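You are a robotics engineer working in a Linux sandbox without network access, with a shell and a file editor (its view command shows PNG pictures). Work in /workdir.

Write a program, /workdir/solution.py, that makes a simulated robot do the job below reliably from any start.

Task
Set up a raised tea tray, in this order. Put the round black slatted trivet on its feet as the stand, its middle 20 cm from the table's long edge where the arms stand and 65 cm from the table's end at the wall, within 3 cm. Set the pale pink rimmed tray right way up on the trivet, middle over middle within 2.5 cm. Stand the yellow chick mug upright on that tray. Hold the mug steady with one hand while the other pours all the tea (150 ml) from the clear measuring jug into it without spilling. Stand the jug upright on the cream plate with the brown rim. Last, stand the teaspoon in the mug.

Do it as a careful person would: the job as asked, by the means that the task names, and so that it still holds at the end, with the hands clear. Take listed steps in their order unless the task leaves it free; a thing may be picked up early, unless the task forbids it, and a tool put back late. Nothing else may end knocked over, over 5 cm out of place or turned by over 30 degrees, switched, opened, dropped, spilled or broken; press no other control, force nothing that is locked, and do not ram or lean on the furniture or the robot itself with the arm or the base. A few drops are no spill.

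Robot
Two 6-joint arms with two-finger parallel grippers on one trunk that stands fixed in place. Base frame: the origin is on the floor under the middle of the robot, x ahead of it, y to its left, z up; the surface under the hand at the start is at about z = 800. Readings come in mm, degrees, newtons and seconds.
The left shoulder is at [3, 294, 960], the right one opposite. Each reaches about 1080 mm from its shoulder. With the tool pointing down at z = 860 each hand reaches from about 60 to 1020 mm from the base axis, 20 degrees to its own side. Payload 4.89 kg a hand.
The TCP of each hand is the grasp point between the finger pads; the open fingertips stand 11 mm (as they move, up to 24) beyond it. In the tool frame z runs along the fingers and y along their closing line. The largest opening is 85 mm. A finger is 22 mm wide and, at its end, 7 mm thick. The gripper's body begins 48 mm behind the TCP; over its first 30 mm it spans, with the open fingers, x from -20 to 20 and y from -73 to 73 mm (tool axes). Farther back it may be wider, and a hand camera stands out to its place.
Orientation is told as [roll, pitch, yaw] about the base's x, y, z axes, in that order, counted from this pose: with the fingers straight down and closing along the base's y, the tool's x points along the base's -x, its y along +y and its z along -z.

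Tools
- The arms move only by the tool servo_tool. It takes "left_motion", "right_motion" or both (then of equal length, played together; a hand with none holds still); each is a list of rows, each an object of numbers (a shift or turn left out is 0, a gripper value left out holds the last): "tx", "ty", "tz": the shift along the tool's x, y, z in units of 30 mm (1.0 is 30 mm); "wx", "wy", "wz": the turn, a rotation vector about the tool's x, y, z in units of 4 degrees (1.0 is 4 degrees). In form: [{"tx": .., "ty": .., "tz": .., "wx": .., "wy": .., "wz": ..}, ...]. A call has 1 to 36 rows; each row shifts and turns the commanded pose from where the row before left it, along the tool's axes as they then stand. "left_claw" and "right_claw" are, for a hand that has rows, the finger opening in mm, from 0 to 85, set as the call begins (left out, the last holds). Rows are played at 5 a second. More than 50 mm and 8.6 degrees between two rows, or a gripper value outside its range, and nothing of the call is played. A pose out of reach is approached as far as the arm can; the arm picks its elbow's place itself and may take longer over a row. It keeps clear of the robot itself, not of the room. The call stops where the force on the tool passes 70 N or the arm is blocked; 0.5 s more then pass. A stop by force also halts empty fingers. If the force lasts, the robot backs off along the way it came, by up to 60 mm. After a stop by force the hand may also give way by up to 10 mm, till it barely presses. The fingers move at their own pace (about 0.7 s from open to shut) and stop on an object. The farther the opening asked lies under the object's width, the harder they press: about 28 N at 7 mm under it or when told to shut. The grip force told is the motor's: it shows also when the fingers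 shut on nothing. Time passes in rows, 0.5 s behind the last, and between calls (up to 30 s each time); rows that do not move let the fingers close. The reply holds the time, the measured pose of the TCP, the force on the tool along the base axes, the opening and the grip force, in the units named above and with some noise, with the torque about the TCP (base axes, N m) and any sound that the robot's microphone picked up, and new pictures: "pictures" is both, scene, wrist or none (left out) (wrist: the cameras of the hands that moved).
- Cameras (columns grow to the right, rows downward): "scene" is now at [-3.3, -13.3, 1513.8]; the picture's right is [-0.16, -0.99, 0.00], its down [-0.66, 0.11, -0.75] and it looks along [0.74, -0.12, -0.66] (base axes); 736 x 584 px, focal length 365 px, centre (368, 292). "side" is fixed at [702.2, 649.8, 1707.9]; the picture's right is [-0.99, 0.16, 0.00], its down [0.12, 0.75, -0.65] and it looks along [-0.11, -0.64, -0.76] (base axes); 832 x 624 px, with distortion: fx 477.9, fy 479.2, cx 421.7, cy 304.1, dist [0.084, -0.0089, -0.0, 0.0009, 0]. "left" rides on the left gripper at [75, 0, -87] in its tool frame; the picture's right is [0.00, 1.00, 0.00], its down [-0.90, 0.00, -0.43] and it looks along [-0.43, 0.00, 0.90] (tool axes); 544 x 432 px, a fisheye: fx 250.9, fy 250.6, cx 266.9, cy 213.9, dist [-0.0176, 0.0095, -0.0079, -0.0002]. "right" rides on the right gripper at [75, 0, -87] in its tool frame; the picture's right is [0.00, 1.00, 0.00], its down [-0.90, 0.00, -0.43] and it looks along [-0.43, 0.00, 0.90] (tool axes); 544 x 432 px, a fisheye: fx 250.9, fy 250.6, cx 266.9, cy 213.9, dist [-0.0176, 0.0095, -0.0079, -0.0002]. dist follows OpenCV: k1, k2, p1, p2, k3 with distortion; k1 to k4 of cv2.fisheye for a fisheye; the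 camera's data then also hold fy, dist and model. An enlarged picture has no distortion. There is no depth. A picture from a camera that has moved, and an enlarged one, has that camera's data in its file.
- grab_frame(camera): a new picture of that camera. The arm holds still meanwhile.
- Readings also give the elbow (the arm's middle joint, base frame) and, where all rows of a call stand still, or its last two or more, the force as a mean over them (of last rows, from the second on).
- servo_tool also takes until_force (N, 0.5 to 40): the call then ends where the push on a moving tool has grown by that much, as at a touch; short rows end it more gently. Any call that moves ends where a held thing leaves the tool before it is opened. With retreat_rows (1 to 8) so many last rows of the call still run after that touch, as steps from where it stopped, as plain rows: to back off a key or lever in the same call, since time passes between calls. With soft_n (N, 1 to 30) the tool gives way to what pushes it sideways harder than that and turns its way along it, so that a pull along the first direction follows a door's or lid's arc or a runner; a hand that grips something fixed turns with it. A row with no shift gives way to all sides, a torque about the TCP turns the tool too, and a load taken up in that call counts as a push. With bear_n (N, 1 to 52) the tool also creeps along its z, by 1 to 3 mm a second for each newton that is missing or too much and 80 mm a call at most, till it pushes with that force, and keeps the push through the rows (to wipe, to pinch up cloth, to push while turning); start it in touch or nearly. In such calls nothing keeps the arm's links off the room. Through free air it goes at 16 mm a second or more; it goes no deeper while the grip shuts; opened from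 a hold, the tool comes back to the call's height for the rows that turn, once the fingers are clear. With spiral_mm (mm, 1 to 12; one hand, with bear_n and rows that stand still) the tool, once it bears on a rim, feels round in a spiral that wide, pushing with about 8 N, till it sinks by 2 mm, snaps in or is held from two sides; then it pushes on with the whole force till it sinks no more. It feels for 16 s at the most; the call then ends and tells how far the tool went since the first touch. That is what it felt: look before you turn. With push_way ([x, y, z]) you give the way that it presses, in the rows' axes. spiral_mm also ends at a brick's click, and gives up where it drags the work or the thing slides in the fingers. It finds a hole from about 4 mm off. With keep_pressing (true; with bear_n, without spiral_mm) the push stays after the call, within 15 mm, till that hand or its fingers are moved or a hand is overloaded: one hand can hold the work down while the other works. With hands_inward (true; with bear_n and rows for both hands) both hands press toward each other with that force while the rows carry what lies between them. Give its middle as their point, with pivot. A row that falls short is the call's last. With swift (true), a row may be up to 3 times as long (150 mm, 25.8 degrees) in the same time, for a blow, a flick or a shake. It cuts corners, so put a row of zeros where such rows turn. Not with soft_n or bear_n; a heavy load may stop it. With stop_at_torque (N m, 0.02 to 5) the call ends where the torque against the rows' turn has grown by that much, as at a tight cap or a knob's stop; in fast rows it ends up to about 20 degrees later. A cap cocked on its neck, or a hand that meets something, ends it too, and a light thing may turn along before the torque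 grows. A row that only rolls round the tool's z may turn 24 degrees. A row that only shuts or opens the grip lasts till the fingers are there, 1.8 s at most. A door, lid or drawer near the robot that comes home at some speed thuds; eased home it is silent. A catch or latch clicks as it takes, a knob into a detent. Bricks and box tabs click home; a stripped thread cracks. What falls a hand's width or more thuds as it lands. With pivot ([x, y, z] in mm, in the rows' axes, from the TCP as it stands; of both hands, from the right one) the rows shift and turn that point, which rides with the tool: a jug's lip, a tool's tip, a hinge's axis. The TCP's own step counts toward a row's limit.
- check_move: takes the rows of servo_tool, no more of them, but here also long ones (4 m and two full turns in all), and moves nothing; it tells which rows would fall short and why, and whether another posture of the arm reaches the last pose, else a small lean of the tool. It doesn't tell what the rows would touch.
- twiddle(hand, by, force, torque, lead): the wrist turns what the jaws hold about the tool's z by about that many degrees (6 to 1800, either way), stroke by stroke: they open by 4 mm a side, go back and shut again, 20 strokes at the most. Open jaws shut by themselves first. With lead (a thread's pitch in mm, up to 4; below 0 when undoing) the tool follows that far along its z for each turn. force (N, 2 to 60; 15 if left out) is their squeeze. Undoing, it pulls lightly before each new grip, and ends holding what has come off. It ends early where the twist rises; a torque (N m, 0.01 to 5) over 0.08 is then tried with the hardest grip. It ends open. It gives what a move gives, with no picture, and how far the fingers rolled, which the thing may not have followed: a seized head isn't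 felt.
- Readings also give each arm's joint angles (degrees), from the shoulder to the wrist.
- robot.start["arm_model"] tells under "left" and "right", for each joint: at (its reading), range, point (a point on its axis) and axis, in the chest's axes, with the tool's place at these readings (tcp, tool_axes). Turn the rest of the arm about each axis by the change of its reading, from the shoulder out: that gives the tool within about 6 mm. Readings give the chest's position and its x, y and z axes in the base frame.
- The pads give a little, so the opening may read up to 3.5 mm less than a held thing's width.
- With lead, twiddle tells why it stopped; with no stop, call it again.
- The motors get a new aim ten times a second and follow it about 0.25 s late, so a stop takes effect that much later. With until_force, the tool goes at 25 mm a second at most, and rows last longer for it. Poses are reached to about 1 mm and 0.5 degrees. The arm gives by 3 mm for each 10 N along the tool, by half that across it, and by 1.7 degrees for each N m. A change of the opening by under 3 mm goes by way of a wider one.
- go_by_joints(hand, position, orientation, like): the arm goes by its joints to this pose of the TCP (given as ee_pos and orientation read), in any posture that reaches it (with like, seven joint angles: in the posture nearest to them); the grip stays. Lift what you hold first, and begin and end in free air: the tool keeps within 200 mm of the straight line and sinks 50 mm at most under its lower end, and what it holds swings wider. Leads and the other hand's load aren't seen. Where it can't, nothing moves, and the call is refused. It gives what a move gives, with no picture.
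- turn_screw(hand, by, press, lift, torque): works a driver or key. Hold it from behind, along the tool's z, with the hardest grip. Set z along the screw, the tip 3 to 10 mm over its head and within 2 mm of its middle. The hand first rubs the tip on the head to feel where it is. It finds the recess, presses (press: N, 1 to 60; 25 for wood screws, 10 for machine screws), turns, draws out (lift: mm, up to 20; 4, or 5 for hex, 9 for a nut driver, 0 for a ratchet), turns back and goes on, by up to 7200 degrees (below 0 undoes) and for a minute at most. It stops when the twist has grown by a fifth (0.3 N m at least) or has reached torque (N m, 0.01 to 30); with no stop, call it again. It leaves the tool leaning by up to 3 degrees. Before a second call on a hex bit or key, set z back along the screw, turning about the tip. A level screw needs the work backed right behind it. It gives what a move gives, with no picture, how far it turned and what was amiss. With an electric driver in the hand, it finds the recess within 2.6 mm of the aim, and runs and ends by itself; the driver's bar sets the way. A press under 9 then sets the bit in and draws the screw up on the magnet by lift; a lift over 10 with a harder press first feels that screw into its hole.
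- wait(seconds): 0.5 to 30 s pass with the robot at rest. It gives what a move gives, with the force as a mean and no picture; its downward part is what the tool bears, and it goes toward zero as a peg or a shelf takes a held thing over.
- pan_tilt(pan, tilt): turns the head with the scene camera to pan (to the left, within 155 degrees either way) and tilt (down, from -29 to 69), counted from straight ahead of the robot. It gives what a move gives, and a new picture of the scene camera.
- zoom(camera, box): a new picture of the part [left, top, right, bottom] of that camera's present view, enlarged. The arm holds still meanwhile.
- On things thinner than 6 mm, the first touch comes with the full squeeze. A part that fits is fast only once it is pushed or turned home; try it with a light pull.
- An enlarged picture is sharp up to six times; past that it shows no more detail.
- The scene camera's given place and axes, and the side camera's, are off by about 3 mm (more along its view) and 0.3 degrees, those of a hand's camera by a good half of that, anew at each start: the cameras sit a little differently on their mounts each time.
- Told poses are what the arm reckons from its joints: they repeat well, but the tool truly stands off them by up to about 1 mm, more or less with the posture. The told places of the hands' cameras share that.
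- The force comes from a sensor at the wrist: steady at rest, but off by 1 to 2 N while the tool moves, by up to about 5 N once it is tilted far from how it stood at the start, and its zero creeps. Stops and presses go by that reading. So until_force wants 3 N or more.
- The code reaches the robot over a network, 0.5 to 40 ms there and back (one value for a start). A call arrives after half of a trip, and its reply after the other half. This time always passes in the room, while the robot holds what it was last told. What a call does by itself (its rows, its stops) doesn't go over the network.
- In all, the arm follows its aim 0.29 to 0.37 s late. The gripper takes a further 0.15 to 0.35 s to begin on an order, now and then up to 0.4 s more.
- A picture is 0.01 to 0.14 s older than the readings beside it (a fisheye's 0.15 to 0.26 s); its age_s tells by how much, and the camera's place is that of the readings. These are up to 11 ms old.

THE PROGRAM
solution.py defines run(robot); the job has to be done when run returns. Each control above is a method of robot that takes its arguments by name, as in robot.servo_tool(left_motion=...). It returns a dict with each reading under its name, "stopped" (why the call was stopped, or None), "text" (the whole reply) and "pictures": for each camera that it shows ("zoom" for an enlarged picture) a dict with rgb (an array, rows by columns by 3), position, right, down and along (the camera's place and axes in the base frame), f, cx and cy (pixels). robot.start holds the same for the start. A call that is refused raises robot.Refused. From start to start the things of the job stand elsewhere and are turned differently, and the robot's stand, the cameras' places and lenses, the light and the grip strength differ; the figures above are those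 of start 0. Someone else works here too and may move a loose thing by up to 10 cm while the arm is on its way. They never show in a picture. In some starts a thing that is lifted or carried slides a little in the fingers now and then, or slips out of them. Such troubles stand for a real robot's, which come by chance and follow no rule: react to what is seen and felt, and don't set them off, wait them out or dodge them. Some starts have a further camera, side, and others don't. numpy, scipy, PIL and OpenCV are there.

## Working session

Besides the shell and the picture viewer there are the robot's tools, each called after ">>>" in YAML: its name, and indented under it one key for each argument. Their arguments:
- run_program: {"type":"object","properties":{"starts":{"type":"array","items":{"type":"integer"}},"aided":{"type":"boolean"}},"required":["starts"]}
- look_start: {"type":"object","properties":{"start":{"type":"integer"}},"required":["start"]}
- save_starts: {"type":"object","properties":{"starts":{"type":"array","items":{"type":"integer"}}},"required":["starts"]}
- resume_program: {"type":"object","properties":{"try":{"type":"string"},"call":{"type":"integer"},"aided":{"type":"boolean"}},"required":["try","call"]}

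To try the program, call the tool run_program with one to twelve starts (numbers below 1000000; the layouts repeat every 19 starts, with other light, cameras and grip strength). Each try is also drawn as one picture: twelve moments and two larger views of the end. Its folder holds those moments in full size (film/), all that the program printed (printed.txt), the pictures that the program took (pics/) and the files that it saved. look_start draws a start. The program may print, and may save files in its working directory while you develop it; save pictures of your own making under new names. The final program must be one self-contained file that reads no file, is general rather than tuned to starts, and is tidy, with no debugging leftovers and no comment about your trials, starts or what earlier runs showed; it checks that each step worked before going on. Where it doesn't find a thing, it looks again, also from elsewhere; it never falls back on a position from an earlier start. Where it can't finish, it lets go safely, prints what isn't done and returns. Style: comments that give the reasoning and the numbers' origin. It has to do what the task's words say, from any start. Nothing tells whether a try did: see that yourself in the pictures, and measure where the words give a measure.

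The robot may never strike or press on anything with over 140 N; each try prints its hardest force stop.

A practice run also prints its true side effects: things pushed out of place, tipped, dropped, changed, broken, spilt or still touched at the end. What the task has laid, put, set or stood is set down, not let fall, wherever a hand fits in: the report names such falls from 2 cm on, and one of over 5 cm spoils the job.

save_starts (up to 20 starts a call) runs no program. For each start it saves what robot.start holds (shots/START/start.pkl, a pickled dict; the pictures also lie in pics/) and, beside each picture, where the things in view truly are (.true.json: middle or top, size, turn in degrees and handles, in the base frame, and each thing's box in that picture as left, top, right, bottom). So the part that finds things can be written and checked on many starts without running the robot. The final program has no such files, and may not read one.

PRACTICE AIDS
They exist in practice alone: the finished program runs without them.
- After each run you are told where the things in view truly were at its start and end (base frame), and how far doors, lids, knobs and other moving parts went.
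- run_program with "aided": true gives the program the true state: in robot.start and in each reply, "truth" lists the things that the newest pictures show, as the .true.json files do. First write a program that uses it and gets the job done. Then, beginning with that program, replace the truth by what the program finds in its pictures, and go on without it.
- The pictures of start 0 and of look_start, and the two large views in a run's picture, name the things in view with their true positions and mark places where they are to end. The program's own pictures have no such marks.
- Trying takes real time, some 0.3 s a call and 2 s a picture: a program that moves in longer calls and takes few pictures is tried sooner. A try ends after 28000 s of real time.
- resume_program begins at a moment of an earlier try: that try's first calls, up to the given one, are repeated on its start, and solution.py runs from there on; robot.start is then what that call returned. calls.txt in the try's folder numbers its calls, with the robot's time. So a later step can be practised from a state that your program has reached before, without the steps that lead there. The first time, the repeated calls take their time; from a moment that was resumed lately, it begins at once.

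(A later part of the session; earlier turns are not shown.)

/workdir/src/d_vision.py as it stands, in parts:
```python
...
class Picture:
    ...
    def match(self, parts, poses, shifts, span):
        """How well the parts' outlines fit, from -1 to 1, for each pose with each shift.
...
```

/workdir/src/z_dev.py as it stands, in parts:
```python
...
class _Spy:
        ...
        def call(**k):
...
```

```bash
cd /workdir; cat > held.py <<'EOF'
import sys,glob,re
for run in sorted(glob.glob('runs/'+sys.argv[1])):
    L=open(run+'/log.txt').read().split('\n');out=[];last=None;call=''
    for l in L:
        if re.match(r' *\d+ ',l): call=l
        m=re.match(r' +@@ (\w+) off \[(.*)\] tilt (\d+) \(supposed (\w+)\) gap ([\d.]+) low (.*)',l)
        if m:
            off=[int(float(x)) for x in m[2].split(',')];sup=0 if m[4]=='nan' else int(m[4]);v=(m[1],off,int(m[3])-sup)
            if last is None or last[0]!=v[0] or max(abs(a-b) for a,b in zip(off,last[1]))>3 or abs(v[2]-last[2])>2:
                w=call.split()
                out.append(f"{'|' if last is None or last[0]!=v[0] else ''}{w[0]}:{m[1]}{off}t{v[2]}g{m[5]}".replace(' ','')+('*LEFT' if 'left the' in call else ''));last=v
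    print(run[5:],' '.join(out))
EOF
python held.py '018*'; grep -v '##' runs/018_start101/log.txt | sed -n '/tray>move>take>close_on>set_f/,$p' | cut -c1-200 | sed -n 7,32p
```

```text
018_start100 |36:tray[3,0,-6]t4g3.1 39:tray[2,-1,0]t0g3.1 |54:mug[-1,-5,-3]t5g6.2 58:mug[-5,-8,-4]t0g35.9 |86:jug[1,-1,-1]t2g9.8 |125:spoon[0,0,0]t1g7.4 131:spoon[7,0,-9]t-7g28.1
018_start101 |37:tray[-2,-1,-9]t5g3.1 38:tray[-90,13,-36]t6g0.0*LEFT
018_start102 |36:tray[1,1,-8]t5g3.2 39:tray[1,1,0]t0g3.2 |54:mug[2,-2,-3]t4g6.4 55:mug[0,-9,-10]t9g6.1 58:mug[1,-14,-13]t0g35.8 |76:jug[-1,3,0]t1g4.5 102:jug[1,1,-6]t2g10.9 116:jug[-5,3,-7]t0g32.6 |141:spoon[1,0,1]t2g8.0 159:spoon[-3,0,1]t1g7.7 160:spoon[-10,-1,-43]t5g0.0*LEFT 175:spoon[-3,0,1]t5g7.0 177:spoon[-3,0,1]t0g7.0 181:spoon[4,-1,-9]t-5g27.5
018_start103 |35:tray[-5,1,-7]t4g3.2 38:tray[-5,1,0]t0g3.2 |54:mug[1,-6,-5]t5g8.8 58:mug[-1,-8,-6]t0g36.0 |76:jug[0,2,2]t0g4.4 102:jug[0,-2,-2]t3g9.6 116:jug[-3,0,-7]t0g32.8 |141:spoon[0,-1,0]t1g8.1 142:spoon[-82,16,-20]t18g0.0*LEFT 159:spoon[0,0,1]t16g8.1 179:spoon[-2,0,1]t2g7.2 183:spoon[6,1,-7]t-7g27.9
018_start104 |34:tray[-3,-1,-8]t5g3.2 37:tray[-1,-2,0]t0g3.2 |53:mug[4,-3,-1]t4g7.2 57:mug[3,-4,-3]t0g36.9 |85:jug[1,-3,-3]t3g10.0 99:jug[0,-4,-5]t0g33.2 |124:spoon[1,0,1]t0g7.6 130:spoon[7,-2,-3]t-7g28.4
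018_start105 |45:tray[-4,0,-8]t5g3.0 48:tray[-4,1,0]t0g3.0 |63:mug[3,2,-1]t4g7.2 67:mug[4,2,-4]t0g35.7 |84:jug[0,0,1]t1g5.7 116:jug[1,0,-3]t2g9.5 |150:spoon[1,0,0]t2g8.0 169:spoon[-3,0,0]t1g7.2 174:spoon[6,-1,-6]t-7g28.1
018_start106 |36:tray[-2,4,-18]t0g0.0*LEFT 49:tray[0,1,-9]t5g3.3 52:tray[-1,2,-1]t0g3.3 |67:mug[3,1,-3]t4g6.7 72:mug[3,3,-7]t0g35.5 |89:jug[-2,4,0]t1g4.8 116:jug[0,0,-3]t2g10.0 |155:spoon[0,0,1]t0g8.1 173:spoon[-4,1,-17]t0g0.0 188:spoon[-3,0,1]t1g7.0 190:spoon[37,94,-88]t-17g0.0*LEFT
018_start107 |36:tray[0,0,-7]t5g3.2 39:tray[0,0,0]t0g3.2 |54:mug[-2,1,1]t2g7.6 58:mug[-3,1,1]t-1g36.0 |76:jug[-3,0,1]t1g5.2 104:jug[1,1,-2]t2g9.6 |143:spoon[-1,-1,0]t1g8.0 163:spoon[-6,0,0]t1g7.2 167:spoon[-1,-6,-4]t-8g28.0
018_start108 |36:tray[-1,0,-8]t5g3.2 39:tray[-2,1,0]t0g3.2 |54:mug[0,-5,-4]t4g6.4 58:mug[0,-10,-7]t0g36.0 |75:jug[0,3,1]t0g4.9 102:jug[6,3,-13]t8g13.6 103:jug[1,3,-5]t3g10.4 106:jug[0,3,-3]t0g10.4 111:jug[0,3,-4]t3g10.4 116:jug[-2,3,-6]t0g33.1 |141:spoon[1,0,1]t0g7.5 145:spoon[-4,0,0]t0g7.2 147:spoon[-2,0,-9]t-8g27.3
018_start109 |36:tray[-2,0,-7]t4g3.1 39:tray[-2,-1,0]t0g3.1 |54:mug[-3,-1,-4]t5g5.2 58:mug[-7,1,-6]t0g36.0 |76:jug[-1,1,1]t1g4.5 102:jug[1,-3,-1]t3g10.1 116:jug[-1,-2,-3]t0g32.9 |141:spoon[0,0,0]t2g8.0 165:spoon[4,-1,-10]t-5g28.0
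 36   76.5 tray>move>take>close_on>set_fingers l n8 [229.5, -179.7, 833.0] [15.2, -9.8, -93.2] F[-1.1, 0.5, 1.9] M[-0.21, -0.04, -0.02] gap 3.1 27.9
        small tray ([334.0, -183.0, 810.0], 90.0, 0, [800.0, 820.0])
 37   78.4 tray>move>take l n6 [229.8, -180.1, 851.1] [14.9, -9.8, -93.2] F[-1.6, 0.8, -0.7] M[-0.07, 0.05, 0.0] gap 3.1 27.4
        small tray ([334.0, -185.0, 819.0], 89.0, 5, [799.0, 838.0])
      @@ tray off [-2.0, -1.0, -9.0] tilt 5 (supposed 0) gap 3.1 low 799.0
 38   82.1 tray>move>set_down>carry l n17 [266.1, 49.4, 883.2] [15.1, -9.9, -92.6] F[-2.2, 0.3, 0.7] M[0.01, -0.2, 0.05] gap 0.0 24.4 STOP stopped in row 16 (left hand): the held thing left the tool |
        small tray ([356.0, -43.0, 825.0], 87.0, 6, [799.0, 851.0])
      @@ tray off [-90.0, 13.0, -36.0] tilt 6 (supposed 0) gap 0.0 low 799.0
 39   84.9 release>let_go>set_fingers l n8 [266.1, 49.1, 883.2] [15.1, -9.9, -92.6] F[-2.0, 1.2, 0.5] M[-0.15, -0.19, 0.03] gap 22.1 0.1
      @@ tray off [-90.0, 13.0, -36.0] tilt 6 (supposed 0) gap 22.1 low 799.0
 40   86.9 release>let_go l n7 [248.4, 61.2, 950.1] [15.1, -9.9, -92.6] F[-2.0, 0.5, 1.1] M[0.0, -0.2, 0.03] gap 22.1 0.1
 41   89.3 tray>measure>look_down>travel l n8 [344.9, 4.4, 1053.9] [0.0, 15.6, -120.2] F[-1.1, 0.2, -0.2] M[-0.02, -0.12, -0.02] gap 84.8 0.0
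 42   89.3 tray>measure>look_down>from_hand
 43   91.5 tray>measure>look_down>travel l n5 [332.3, -82.0, 1035.6] [-0.1, 15.6, -120.2] F[-1.0, 0.2, -0.1] M[0.01, -0.11, 0.0] gap 84.8 0.1
 44   91.5 tray>measure>look_down>from_hand
 45   93.9 tray>move>take>close_on>travel l n7 [235.5, -32.2, 898.2] [14.8, -0.1, -92.3] F[-1.1, 0.0, 0.5] M[0.06, -0.08, 0.02] gap 84.8 0.0
 46   97.1 tray>move>take>close_on>set_fingers l n8 [235.6, -32.4, 898.3] [14.8, 0.0, -92.4] F[-1.1, -0.1, 1.0] M[0.06, -0.07, 0.01] gap 22.4 0.0
 47   97.1 tray>move>take>close_on>reach_for>from_hand
 48  100.6 tray>move>take>close_on>reach_for>feel l n11 [244.8, -32.9, 864.0] [14.8, -0.1, -92.4] F[-2.1, 0.4, 0.3] M[-0.02, -0.22, 0.0] gap 22.4 0.1
 49  100.6 tray>move>take>close_on>reach_for>from_hand
 50  103.7 tray>move>take>close_on>reach_for>feel l n11 [253.0, -34.0, 834.9] [14.9, 0.0, -92.4] F[-1.3, 0.0, 2.3] M[-0.03, -0.2, -0.02] gap 22.7 0.2 STOP stopped in row 11 (left hand): touch
        small tray ([357.0, -42.0, 827.0], 88.0, 6, [798.0, 856.0])
 51  106.0 tray>move>take>close_on>set_fingers l n8 [252.9, -34.0, 834.8] [14.9, 0.0, -92.4] F[-1.4, 0.4, 2.5] M[-0.07, -0.22, -0.02] gap 22.7 0.8
 52  108.0 tray>move>take>close_on l n7 [235.1, -31.5, 897.8] [14.8, 0.0, -92.4] F[-1.5, 0.5, 0.4] M[-0.04, -0.15, -0.02] gap 22.4 0.0
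        small tray ([356.0, -43.0, 825.0], 87.0, 6, [799.0, 851.0])
 53  110.1 tray>measure>look_down>travel l n7 [331.5, -79.3, 1036.1] [0.1, 15.2, -120.1] F[-0.6, 0.2, -0.7] M[0.04, -0.1, -0.01] gap 85.1 0.0
```

```bash
cd /workdir; ls; wc -l src/*.py; cat build.py
```

```text
__pycache__
build.py
data.py
dev.py
ev.py
f1.txt
f2.txt
fake.py
fakelib.py
held.py
kin.py
lib.py
mont.py
o1.txt
o2.txt
pics
runs
shots
showrun.py
solution.py
src
src_old
start0
t10.py
t11.py
t12.py
t13.py
t14.py
t15.py
t16.py
t17.py
t18.py
t19.py
t20.py
t6.py
t7.py
t8.py
t9.py
t_overlay.py
tools_truth.py
truthpose.py
view
  263 src/a_geometry.py
  120 src/b_room.py
  213 src/c_arms.py
  329 src/d_vision.py
  254 src/e_plans.py
  416 src/f_job.py
   46 src/x_stub_eyes.py
   92 src/z_dev.py
 1733 total
import sys,glob
def build(parts,out):
    open(out,'w').write(''.join(open('/workdir/src/'+p).read() for p in parts))
if __name__=='__main__':
    mode=sys.argv[1]
    base=['a_geometry.py','b_room.py','c_arms.py']
    rest=['e_plans.py','f_job.py']
    if mode=='stub': build(base+['x_stub_eyes.py']+rest+['z_dev.py'],'/workdir/solution.py')
    if mode=='dev': build(base+['d_vision.py']+rest+['z_dev.py'],'/workdir/solution.py')
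    if mode=='final': build(base+['d_vision.py']+rest,'/workdir/solution.py')
    if mode=='lib': build(base+['d_vision.py']+rest,'/workdir/lib.py')
    if mode=='fake': build(base+rest,'/workdir/fakelib.py')
```

```bash
cd /workdir; cat src/a_geometry.py src/b_room.py
```

```text
"""Set up a raised tea tray: trivet, tray, mug, tea, jug on its plate, spoon in the mug.

The head camera finds the table and the things on it; a hand's camera measures each thing again
just before it is touched. Every move is first checked against a simple model of the room, and
every step is checked afterwards and done again if it did not work.

Lengths are in mm, angles in degrees and forces in N. A pose is a 4 x 4 matrix in the base frame.
A thing's frame has its origin in the middle of its underside, with z up.
"""
import warnings
from collections import Counter, namedtuple
from contextlib import contextmanager
from itertools import chain, islice, product

import cv2
import numpy as np
from scipy.ndimage import maximum_filter1d, uniform_filter1d
from scipy.spatial.transform import Rotation

# A level tool is the singular case of roll, pitch and yaw; the angles given for it are still right.
warnings.filterwarnings("ignore", message="Gimbal lock")


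class Trouble(Exception):
    """An attempt did not work; the message says why."""


# ------------------------------------------------------------------------------------ geometry

UP = np.array([0.0, 0.0, 1.0])
TOOL_DOWN = np.diag([-1.0, 1.0, -1.0])  # the tool's axes at roll = pitch = yaw = 0
TABLE_Z = 800.0


def first(option):
    """Options are tuples that begin with their cost or score."""
    return option[0]


def norm(v):
    return np.linalg.norm(v, axis=-1)


def unit(v):
    v = np.asarray(v, float)
    return v / np.maximum(norm(v), 1e-9)[..., None]


def grid(*axes):
    """All combinations of the values given for each axis."""
    return [np.ravel(axis) for axis in np.meshgrid(*[np.asarray(a, float) for a in axes], indexing="ij")]


def way(heading):
    """The level unit vector(s) of this heading."""
    a = np.radians(heading)
    return np.stack([np.cos(a), np.sin(a), 0.0 * a], -1)


def heading_of(v):
    return np.degrees(np.arctan2(v[..., 1], v[..., 0]))


def wrapped(angle):
    return (angle + 180.0) % 360.0 - 180.0


def at(x=0.0, y=0.0, z=0.0):
    """The pure shift(s) by x, y, z."""
    shift = np.stack(np.broadcast_arrays(x, y, z), -1)
    poses = np.tile(np.eye(4), shift.shape[:-1] + (1, 1))
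    poses[..., :3, 3] = shift
    return poses


def spin(axis, angle):
    """The pure turn(s) about the axis "x", "y" or "z"."""
    a = np.radians(angle)
    i, j = {"x": (1, 2), "y": (2, 0), "z": (0, 1)}[axis]
    poses = at(0.0 * a)
    poses[..., i, i] = poses[..., j, j] = np.cos(a)
    poses[..., j, i], poses[..., i, j] = np.sin(a), -np.sin(a)
    return poses


def placed(x, y, z, yaw):
    """The pose(s) of an upright thing."""
    return at(x, y, z) @ spin("z", yaw)


def aim(heading, lean=0.0, flip=False):
    """A tool whose fingers lean from straight down toward the heading and close across it.

    The hand's camera is then behind and under the fingers, or above them with flip.
    """
    return spin("z", heading) @ spin("y", 180.0 - lean) @ spin("z", 180.0 * flip)


def inv(pose):
    return np.linalg.inv(pose)


def place_of(pose):
    return pose[..., :3, 3]


def yaw_of(pose):
    return heading_of(pose[..., :3, 0])


def level_distance(a, b):
    return norm((place_of(a) - place_of(b))[..., :2])


def raised(pose, height):
    return at(z=height) @ pose


def backed(pose, length):
    """The tool drawn back along its fingers."""
    return pose @ at(z=-np.asarray(length, float))


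def carried(pose, points):
    """Points given in the frame(s) of pose, in the base frame."""
    return points @ np.swapaxes(pose[..., :3, :3], -1, -2) + pose[..., None, :3, 3]


def angle_between(a, b):
    trace = (a[..., :3, :3] * b[..., :3, :3]).sum((-1, -2))
    return np.degrees(np.arccos(np.clip((trace - 1) / 2, -1, 1)))


def between(a, b, share):
    """The pose(s) that share of the straight way from pose a to pose b."""
    share = np.asarray(share, float)[..., None]
    turn = Rotation.from_matrix(a[:3, :3].T @ b[:3, :3]).as_rotvec()
    poses = at(*np.moveaxis(place_of(a) + share * (place_of(b) - place_of(a)), -1, 0))
    poses[..., :3, :3] = a[:3, :3] @ Rotation.from_rotvec(share * turn).as_matrix()
    return poses


def line(*corners, step=12.0):
    """Poses along straight legs through the corners, at most step mm and 4 degrees apart."""
    legs = [corners[0][None]]
    for a, b in zip(corners, corners[1:]):
        count = int(max(norm(place_of(b) - place_of(a)) / step, angle_between(a, b) / 4.0)) + 1
        legs.append(between(a, b, np.arange(1, count + 1) / count))
    return np.concatenate(legs)


def ring(radius, z, count):
    return radius * way(np.arange(count) * 360.0 / count) + z * UP


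def balls(points, radius):
    """Rows of x, y, z, radius: the shape in which arms and loads are checked for room."""
    points = np.asarray(points, float)
    return np.concatenate([points, np.broadcast_to(radius, points.shape[:-1])[..., None]], -1)


def balls_at(pose, shape):
    return balls(carried(pose, shape[:, :3]), shape[:, 3])


# ------------------------------------------------------------------------------------ the arms

# Lengths and joint ranges as robot.start["arm_model"] gives them, without the fixed third joint.
HANDS = ("left", "right")
SIDE = {"left": 1.0, "right": -1.0}
UPPER_ARM, FOREARM, WRIST_SIDE, WRIST_LINK, TOOL_LENGTH = 425.0, 392.0, 134.0, 100.0, 242.0
JOINT_LOW = np.array([-170.0, -95.0, 2.0, -66.0, -170.0, -175.0])
JOINT_HIGH = np.array([170.0, 112.0, 164.0, 273.0, 170.0, 175.0])
CAMERA_IN_TOOL = at(75.0, 0.0, -87.0) @ spin("y", -25.5)  # its z is the line of sight


def other(hand):
    return HANDS[hand == "left"]


def arm_base(hand):
    return np.array([60.0, 420.0 * SIDE[hand], 960.0])


def joints_for(poses, hand, posture):
    """Joint angles for tool poses, and how many degrees they keep from limits (< 0: no reach).

    Posture +1 is the one of the start, for a hand that points down; -1 has the wrist turned
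    over, which keeps it off the table when the hand is level. The fifth joint has that sign.
    """
    side, x, z = SIDE[hand], poses[..., :3, 0], poses[..., :3, 2]
    wrist = place_of(poses) - TOOL_LENGTH * z - arm_base(hand)
    offset = WRIST_SIDE / np.maximum(norm(wrist[..., :2]), WRIST_SIDE)
    swing = heading_of(wrist) + side * np.degrees(np.arcsin(offset))
    ahead, across = way(swing), way(swing + 90.0)
    bend = posture * np.arccos(np.clip(-side * (z * across).sum(-1), -1, 1))
    pitch = np.arctan2(-(z * ahead).sum(-1), -z[..., 2]) + (posture < 0) * np.pi
    link = np.cos(pitch)[..., None] * ahead - np.sin(pitch)[..., None] * UP
    end = wrist - WRIST_LINK * link
    out, up = (end * ahead).sum(-1), end[..., 2]
    cosine = (out ** 2 + up ** 2 - UPPER_ARM ** 2 - FOREARM ** 2) / (2 * UPPER_ARM * FOREARM)
    elbow = np.arccos(np.clip(cosine, -1, 1))
    shoulder = np.arctan2(out, up) - np.arctan2(FOREARM * np.sin(elbow),
                                                UPPER_ARM + FOREARM * np.cos(elbow))
    roll = -side * np.arctan2((np.cross(x, link) * z).sum(-1), -(link * x).sum(-1))
    q = np.degrees(np.stack([-side * np.radians(swing), shoulder, elbow,
                             shoulder + elbow - pitch, bend, roll], -1))
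    q[..., 3] = wrapped(q[..., 3] - 103.5) + 103.5  # about the middle of its range
    spare = np.minimum(q - JOINT_LOW, JOINT_HIGH - q).min(-1) - 5.0
    # A stretched elbow, a straight wrist and a wrist over the base axis are singular.
    singular = np.minimum.reduce([q[..., 2] - 18.0, 72.0 - np.abs(np.abs(q[..., 4]) - 90.0),
                                  100.0 * (0.75 - offset)])
    return q, np.minimum(spare, singular)


def arm_at(q, hand):
    """The tool pose(s) at these joint angles, and the arm's links as balls."""
    side, q = SIDE[hand], np.asarray(q, float)
    ahead, across = way(-side * q[..., 0]), way(90.0 - side * q[..., 0])
    inward = -side * across

    def pointing(angle):
        return np.sin(angle) * ahead + np.cos(angle) * UP

    _, shoulder, elbow, first, bend, roll = np.moveaxis(np.radians(q)[..., None], -2, 0)
    pitch = shoulder + elbow - first
    link = pointing(pitch + np.pi / 2)
    z = np.cos(bend) * inward - np.sin(bend) * pointing(pitch)
    x = -np.cos(roll) * link + np.sin(side * roll) * np.cross(z, link)
    base = arm_base(hand) + 0.0 * ahead
    knee = base + UPPER_ARM * pointing(shoulder)
    end = knee + FOREARM * pointing(shoulder + elbow)
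    corner = end + WRIST_SIDE * inward
    wrist = corner + WRIST_LINK * link
    pose = at(*np.moveaxis(wrist + TOOL_LENGTH * z, -1, 0))
    pose[..., :3, :3] = np.stack([x, np.cross(z, x), z], -1)
    # From, to, radius, number of balls: the housings and tubes as they measure in the pictures.
    tubes = [(base + 138 * inward, knee + 138 * inward, 62, 7),
             (knee + 170 * inward, knee, 68, 3), (knee, end, 48, 8),
             (end - 20 * inward, corner, 47, 4), (corner - 25 * link, wrist, 47, 4),
             (wrist - 20 * z, wrist + 135 * z, 45, 5)]
    links = [balls(np.moveaxis(np.linspace(a, b, n), 0, -2), r) for a, b, r, n in tubes]
    return pose, np.concatenate(links, -2)


def fingertip(gap):
    """How far the fingertips stand beyond the TCP; they swing forward as they close."""
    return np.interp(gap, [20.0, 55.0, 85.0], [24.0, 20.0, 11.0])


def finger_shape(gap):
    tip, pad = fingertip(gap), gap / 2
    one = np.array([[-5, pad + 4, tip - 6, 6], [5, pad + 4, tip - 6, 6],
                    [0, pad + 6, tip - 21, 12], [0, pad + 13, tip - 42, 15]])
    return np.concatenate([one, one * [1, -1, 1, 1]])


def palm_shape(gap):
    """The gripper behind its fingers: knuckles, body and camera."""
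    knuckle = np.array([[0, 32 + 0.3 * gap, -46, 17], [0, 40 + 0.18 * gap, -68, 20],
                        [0, 32, -90, 24]])
    body = np.array([[0, 0, -74, 28], [78, 0, -103, 30], [48, 0, -112, 22]])
    return np.concatenate([knuckle, knuckle * [1, -1, 1, 1], body])


# ------------------------------------------------------------------------------------ the room

# The things' measures. The x axis runs along the tray's length, toward the handle of the mug
# and of the jug, and toward the bowl of the spoon.
TRIVET_RADIUS, TRIVET_HEIGHT = 90.0, 18.0
TRAY_HALF_LENGTH, TRAY_HALF_WIDTH, TRAY_HEIGHT, TRAY_FLOOR = 145.0, 102.5, 20.0, 3.0
MUG_RIM, MUG_HEIGHT, MUG_FLOOR, MUG_BEAK_AT = 42.0, 114.0, 4.0, 77.4
JUG_RIM, JUG_HEIGHT, JUG_LIP = 60.0, 145.0, 71.0
PLATE_RADIUS, PLATE_HEIGHT, PLATE_FLOOR = 85.0, 18.0, 5.0
SPOON_HALF_LENGTH = 70.0
TABLE_DEPTH, TABLE_LENGTH = 620.0, 1528.0
# What a thing may rest on but the table: up to how far off its middle along x and y, and how high.
SUPPORTS = {"tray": ("trivet", 70, 70, TRIVET_HEIGHT), "mug": ("tray", 120, 80, TRAY_FLOOR),
            "jug": ("plate", 50, 50, PLATE_FLOOR), "spoon": ("tray", 125, 85, TRAY_FLOOR)}

# As an obstacle a thing is a few upright prisms with rounded corners:
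# x, y, half length, half width, radius round that rectangle, bottom, top.
PRISMS = {
    "trivet": [(0, 0, 0, 0, TRIVET_RADIUS, 0, TRIVET_HEIGHT)],
    "tray": [(0, 0, TRAY_HALF_LENGTH - 15, TRAY_HALF_WIDTH - 15, 15, 0, TRAY_HEIGHT)],
    "mug": [(0, 0, 0, 0, 55, 0, MUG_HEIGHT), (68, 0, 10, 0, 9, 20, 102), (13, 59, 0, 0, 14, 35, 80)],
    "jug": [(0, 0, 0, 0, JUG_RIM, 0, JUG_HEIGHT), (-58, 0, 0, 0, 13, 115, JUG_HEIGHT),
            (77, 0, 14, 0, 12, 32, 138)],
    "plate": [(0, 0, 0, 0, PLATE_RADIUS, 0, PLATE_HEIGHT)],
    "spoon": [(-20, 0, 45, 0, 5, 0, 14), (47, 0, 9, 0, 15, 0, 14)],
}
# What belongs to the room and is kept clear of, counted from the table's near corner at the wall.
FURNITURE = [
    (1000, 764, 1000, 764, 0, -800, 0),  # the two tables
    (0, -500, 3000, 500, 0, -800, 2000),  # the wall
    (523, 178, 0, 0, 56, 312, 355),  # the lamp: its head, the bend of its neck, its stem, its foot
    (548, 110, 0, 22, 25, 250, 355),
    (590, 65, 12, 12, 32, 0, 320),
    (600, 74, 0, 0, 72, 0, 25),
    (1220, 764, 600, 764, 0, 0, 90),  # the cooking things on the rear table, higher by the stove
    (1250, 350, 600, 350, 0, 0, 220),
    (70, 1440, 0, 0, 70, 0, 240),  # the kitchen roll
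    (215, 1200, 0, 128, 14, 0, 30),  # the skimmer's handle and head, and the tongs
    (217, 1360, 0, 0, 60, 0, 30),
    (340, 1310, 35, 135, 15, 0, 30),
]
# The robot's own beam, arm bases and head post, counted from the floor under its middle.
TRUNK = [(20, 0, 130, 560, 0, 0, 800), (-60, 0, 0, 0, 60, 0, 1620)]
# As a load a thing is a set of balls.
LOADS = {
    "tray": balls([(x, y, 10) for x in np.linspace(-135, 135, 7) for y in np.linspace(-93, 93, 5)], 10),
    "mug": np.vstack([balls(ring(32, 14, 6), 14),
                      [(0, 0, 55, 55), (70, 0, 42, 18), (70, 0, 82, 18), (13, 59, 57, 15)]]),
    "jug": np.vstack([balls(ring(36, 16, 8), 16), balls(ring(40, 70, 8), 16),
                      balls(ring(44, 129, 8), 16), [(-63, 0, 138, 8), (92, 0, 45, 14)]]),
    "spoon": balls([(x, 0, 7) for x in np.linspace(-63, 63, 6)], 7),
}


def prisms_at(pose, prisms):
    """Prisms given in the frame of an upright pose, with the heading of their length added."""
    prisms = np.array(prisms, float)
    prisms[:, :2] = carried(pose, prisms[:, :3] * [1, 1, 0])[:, :2]
    prisms[:, 5:] += pose[2, 3]
    return np.column_stack([prisms, np.full(len(prisms), yaw_of(pose))])


def distance_to_prisms(shape, prisms):
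    """The least distance from a set of balls to the prisms; below 0 where they overlap."""
    px, py, half_x, half_y, radius, bottom, top, yaw = prisms.T
    x, y, z, size = np.moveaxis(shape, -1, 0)[..., None]
    c, s = np.cos(np.radians(yaw)), np.sin(np.radians(yaw))
    dx = np.abs(c * (x - px) + s * (y - py)) - half_x
    dy = np.abs(c * (y - py) - s * (x - px)) - half_y
    beside = np.hypot(np.maximum(dx, 0), np.maximum(dy, 0)) + np.minimum(np.maximum(dx, dy), 0) - radius
    over = np.maximum(z - top, bottom - z)
    apart = np.hypot(np.maximum(beside, 0), np.maximum(over, 0)) + np.minimum(np.maximum(beside, over), 0)
    return (apart - size).min((-1, -2))


def distance_to_balls(shape, others):
    a, b = shape[..., :3], others[:, :3]
    squared = (a * a).sum(-1)[..., None] + (b * b).sum(-1) - 2 * a @ b.T
    return (np.sqrt(np.maximum(squared, 0)) - shape[..., 3:] - others[:, 3]).min((-1, -2))


class Room:
    """What has been seen so far: the table and the things of the job."""

    def __init__(self):
        self.corner = None  # pose of the table's near corner at the wall, x into the table
        self.things = {}
        self.jug_emptied = False

    def on_table(self, x, y, yaw=0.0):
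        """The pose(s) x from the table's long edge and y from its end at the wall."""
        return self.corner @ placed(x, y, 0.0, yaw)

    def over_table(self, points):
        """Tell which points are over the near table."""
        x, y, _ = np.moveaxis(carried(inv(self.corner), points), -1, 0)
        return (x > 10.0) & (x < TABLE_DEPTH) & (y > 10.0) & (y < TABLE_LENGTH)

    def support(self, name, point):
        """What a thing at this point rests on, and the pose in which it does."""
        bearer, half_x, half_y, floor = SUPPORTS.get(name, (None, 0, 0, 0))
        if bearer in self.things:
            x, y, _ = carried(inv(self.things[bearer]), point[None])[0]
            if abs(x) < half_x and abs(y) < half_y:
                return bearer, at(point[0], point[1], self.things[bearer][2, 3] + floor)
        return "table", at(point[0], point[1], TABLE_Z)

    def prisms(self, skip=()):
        parts = [prisms_at(np.eye(4), TRUNK)]
        if self.corner is None:
            parts.append(prisms_at(at(z=TABLE_Z), [(1000, 0, 850, 2000, 0, 0, 250)]))
        else:
            parts.append(prisms_at(self.corner, FURNITURE[1:] if "table" in skip else FURNITURE))
        parts += [prisms_at(pose, PRISMS[name]) for name, pose in self.things.items() if name not in skip]
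        return np.vstack(parts)

    def clearance(self, shape, skip=()):
        return distance_to_prisms(shape, self.prisms(skip))
```

```bash
cd /workdir; cat src/c_arms.py
```

```text
# ------------------------------------------------------------------------------------ moving

AMPLE = 30.0  # room beyond this many mm makes a pose no better
WIDE_OPEN = 85.0
PARK = {"left": at(300.0, 450.0, 1270.0) @ aim(0.0), "right": at(300.0, -350.0, 1270.0) @ aim(0.0)}


def arm_shape(hand, posture, tool, gap):
    links = arm_at(joints_for(tool, hand, posture)[0], hand)[1]
    return np.vstack([links, balls_at(tool, palm_shape(gap)), balls_at(tool, finger_shape(gap))])


def joint_line(*corners):
    """Joint angles along straight legs through the corners, at most 2 degrees apart."""
    legs = [np.linspace(a, b, int(np.abs(b - a).max() / 2.0) + 2)[1:] for a, b in zip(corners, corners[1:])]
    return np.concatenate([corners[0][None]] + legs)


def paced(path, step, turn):
    """The path cut into calls of at most 36 poses, each speeding up and slowing down gently."""
    effort = np.maximum(norm(np.diff(place_of(path), axis=0)) / step, angle_between(path[:-1], path[1:]) / turn)
    reached = np.concatenate([[0.0], np.cumsum(effort + 1e-9)])
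    calls = int(reached[-1] / 33.0) + 1
    count = int(np.ceil(reached[-1] / calls)) + 2
    speed = np.minimum(1.0, np.minimum(np.arange(count) + 1, count - np.arange(count)) / 3.0)
    for call in range(calls):
        marks = (call + np.cumsum(speed) / speed.sum()) * reached[-1] / calls
        index = np.interp(marks, reached, np.arange(len(path)))
        legs = np.minimum(index.astype(int), len(path) - 2)
        yield [between(path[i], path[i + 1], share) for i, share in zip(legs, index - legs)]


def rows_for(start, poses):
    """The rows of servo_tool that lead through the poses: units of 30 mm and 4 degrees."""
    rows = []
    for pose in poses:
        change, start = inv(start) @ pose, pose
        turn = Rotation.from_matrix(change[:3, :3]).as_rotvec(degrees=True)
        values = np.concatenate([place_of(change) / 30.0, turn / 4.0])
        rows.append(dict(zip(("tx", "ty", "tz", "wx", "wy", "wz"), values.tolist())))
    return rows


class Arms:
    """Moves the arms, and tells whether the room leaves space for a pose."""

    def __init__(self, robot, room):
        self.robot, self.room, self.readings = robot, room, robot.start
        # Rows count from the pose last commanded, which under load is not quite the one measured.
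        self.aimed = {hand: self.tool(hand) for hand in HANDS}
        self.gripping = {hand: None for hand in HANDS}  # the grip that a hand has made
        self.holding = {hand: None for hand in HANDS}  # (name, the tool's pose in the thing's frame)
        self.supposed = {}

    def tool(self, hand):
        pose = at(*self.readings[hand + "_ee_pos"])
        turn = Rotation.from_euler("xyz", self.readings[hand + "_orientation"], degrees=True)
        pose[:3, :3] = turn.as_matrix() @ TOOL_DOWN
        return pose

    def joints(self, hand):
        return np.delete(self.readings[hand + "_joint angles"], 2)

    def posture(self, hand):
        return np.sign(self.joints(hand)[4])

    def gap(self, hand):
        return self.readings[hand + "_finger_gap"]

    def shape(self, hand):
        """The arm and its gripper as they stand, as balls."""
        return arm_shape(hand, self.posture(hand), self.tool(hand), self.gap(hand))

    def planned_shape(self, hand):
        """The arm as it will stand while the other one works: parked, unless it grips something."""
        if hand in self.supposed:
            return self.supposed[hand]
        return self.shape(hand) if self.gripping[hand] else arm_shape(hand, 1, PARK[hand], WIDE_OPEN)

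    @contextmanager
    def imagined(self, hand, shape):
        """Plan for the other arm as if this one stood like that."""
        self.supposed[hand] = shape
        try:
            yield
        finally:
            del self.supposed[hand]

    def spare(self, hand, posture, poses, gap, touching=()):
        """The room to spare at these tool poses in mm, up to AMPLE; below 0 where there is none.

        touching names what the gripper is meant to come close to. A degree left to a joint's
        limit counts as 2 mm. The margins cover the errors of the models and of the pictures.
        """
        q, free = joints_for(poses, hand, posture)
        spare = np.atleast_1d(np.minimum(2.0 * free, AMPLE))
        q, poses, flat = q.reshape(-1, 6), poses.reshape(-1, 4, 4), spare.reshape(-1)
        neighbour = np.vstack([self.planned_shape(other(hand)), balls([arm_base(other(hand))], 90.0)])
        reachable = np.flatnonzero(flat > -15.0)
        for i in np.array_split(reachable, len(reachable) // 400 + 1):
            links = arm_at(q[i], hand)[1]
            palm, fingers = balls_at(poses[i], palm_shape(gap)), balls_at(poses[i], finger_shape(gap))
            flat[i] = np.minimum.reduce([
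                flat[i], self.room.clearance(links) - 12.0,
                self.room.clearance(palm, set(touching) - {"table"}) - 5.0,
                2.0 * self.room.clearance(fingers, touching) - 4.0,
                distance_to_balls(np.concatenate([links, palm, fingers], -2), neighbour) - 15.0,
                # The arm's own gripper against its upper arm and forearm, the first 16 balls.
                (norm(palm[:, :, None, :3] - links[:, None, :16, :3]) - palm[:, :, None, 3]
                 - links[:, None, :16, 3]).min((1, 2))])
        return flat.reshape(np.shape(free))

    def path_spare(self, hand, posture, path, gap, touching=()):
        """The least room along a path; none if a joint would have to jump."""
        if np.abs(np.diff(joints_for(path, hand, posture)[0], axis=0)).max() > 30.0:
            return -AMPLE
        return self.spare(hand, posture, path, gap, touching).min()

    def play(self, hand, poses, claw=None, **options):
        """One call of servo_tool. Tells whether it ended at a touch that until_force asked for."""
        if claw is not None:
            options[hand + "_claw"] = claw
        options[hand + "_motion"] = rows_for(self.aimed[hand], poses)
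        self.readings = self.robot.servo_tool(**options)
        stopped = self.readings["stopped"]
        short = norm(place_of(self.tool(hand)) - place_of(poses[-1])) > 12.0
        self.aimed[hand] = self.tool(hand) if stopped or short else poses[-1]
        if stopped and "until_force" in options and "as much as was asked" in stopped:
            return True
        if stopped or short:
            raise Trouble(f"the {hand} arm stopped: {stopped or 'it fell short of its aim'}")
        return False

    def follow(self, hand, path, step=40.0, turn=7.0, claw=None, **options):
        """Follow a path at step mm and turn degrees a row at most. Tells whether it met a touch."""
        path = np.concatenate([self.aimed[hand][None], path])
        return any(self.play(hand, poses, claw, **options) for poses in paced(path, step, turn))

    def go(self, hand, *corners, **options):
        return self.follow(hand, line(self.aimed[hand], *corners), **options)

    def feel(self, hand, goal, force=4.0):
        """Creep straight toward the goal till something is touched. Tells whether it was."""
        return self.go(hand, goal, step=4.0, until_force=force)

    def set_fingers(self, hand, opening):
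        # Eight rows are 1.6 s: the gripper's delay of up to 0.75 s and its 0.7 s of travel.
        self.play(hand, [self.aimed[hand]] * 8, opening)

    def weigh(self, hand):
        """The downward force on a hand at rest; it is told as a mean over rows that stand still."""
        self.play(hand, [self.aimed[hand]] * 6)
        return -self.readings[hand + "_force"][2]

    def route(self, hand, goal):
        """A free way by the joints to the goal, in the arm's present posture."""
        posture, start = self.posture(hand), self.aimed[hand]
        ends = joints_for(np.stack([start, goal]), hand, posture)[0]
        over = joints_for(raised(np.stack([start, goal]), 90.0), hand, posture)[0]
        load = self.holding[hand]
        gap, touching = (self.gap(hand), (load[0],)) if load else (WIDE_OPEN, ())

        def room_along(path):
            spare = self.spare(hand, posture, path, gap, touching)
            if load:
                shape = balls_at(path @ inv(load[1]), LOADS[load[0]])
                spare = np.minimum(spare, self.room.clearance(shape, touching) - 10.0)
            # Keep further off on the way than at its ends, where there may be little choice.
            from_ends = np.minimum(norm(place_of(path) - place_of(start)), norm(place_of(path) - place_of(goal)))
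            return spare - np.minimum(min(spare[0], spare[-1], 0.0) - 2.0 + from_ends / 10.0, 10.0)

        scatter = np.random.default_rng(0).normal(size=(150, 6)) * [20, 20, 25, 35, 20, 20]
        detours = ends.mean(0) + [0, -10, 0, 0, 0, 0] + scatter[np.argsort(norm(scatter))]
        detours = detours[np.sign(detours[:, 4]) == posture]
        options = [[], [over[1]], [over[0]], list(over)] + [[q] for q in detours] + [
            [over[0], q, over[1]] for q in detours]
        with self.imagined(other(hand), self.shape(other(hand))):
            for stops in options:
                path = arm_at(joint_line(ends[0], *stops, ends[1]), hand)[0]
                if room_along(path).min() >= 0:
                    return path
        raise Trouble(f"the {hand} arm finds no free way")

    def travel(self, hand, goal, posture=None):
        """Go round whatever is in the way, the other hand parked. An empty hand opens as it goes."""
        if goal is not PARK[hand]:
            self.park(other(hand))
        if posture not in (None, self.posture(hand)):
            self.turn_wrist_over(hand, posture)
        if self.holding[hand]:
            self.follow(hand, self.route(hand, goal), step=25.0, turn=5.0)
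        else:
            self.follow(hand, self.route(hand, goal), claw=WIDE_OPEN)

    def turn_wrist_over(self, hand, posture):
        """Change the posture, high over the table: rows can't lead through the straight wrist."""
        before, after = (np.array([-5.0, -15.0, 100.0, 40.0, 28.0 * sign, 0.0]) for sign in (-posture, posture))
        self.follow(hand, self.route(hand, arm_at(before, hand)[0]), claw=WIDE_OPEN)
        goal = arm_at(after, hand)[0]
        turn = Rotation.from_matrix(goal[:3, :3] @ TOOL_DOWN).as_euler("xyz", degrees=True)
        self.readings = self.robot.go_by_joints(hand=hand, position=place_of(goal).tolist(),
                                                orientation=turn.tolist(), like=np.insert(after, 2, 0.0).tolist())
        self.aimed[hand] = self.tool(hand)
        if self.posture(hand) != posture:
            raise Trouble(f"the {hand} wrist did not turn over")

    def park(self, *hands):
        """Take the hands that are free up and back, out of the head camera's view of the table."""
        for hand in hands:
            if not self.gripping[hand] and norm(place_of(self.aimed[hand]) - place_of(PARK[hand])) > 5.0:
                self.travel(hand, PARK[hand], 1)
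```

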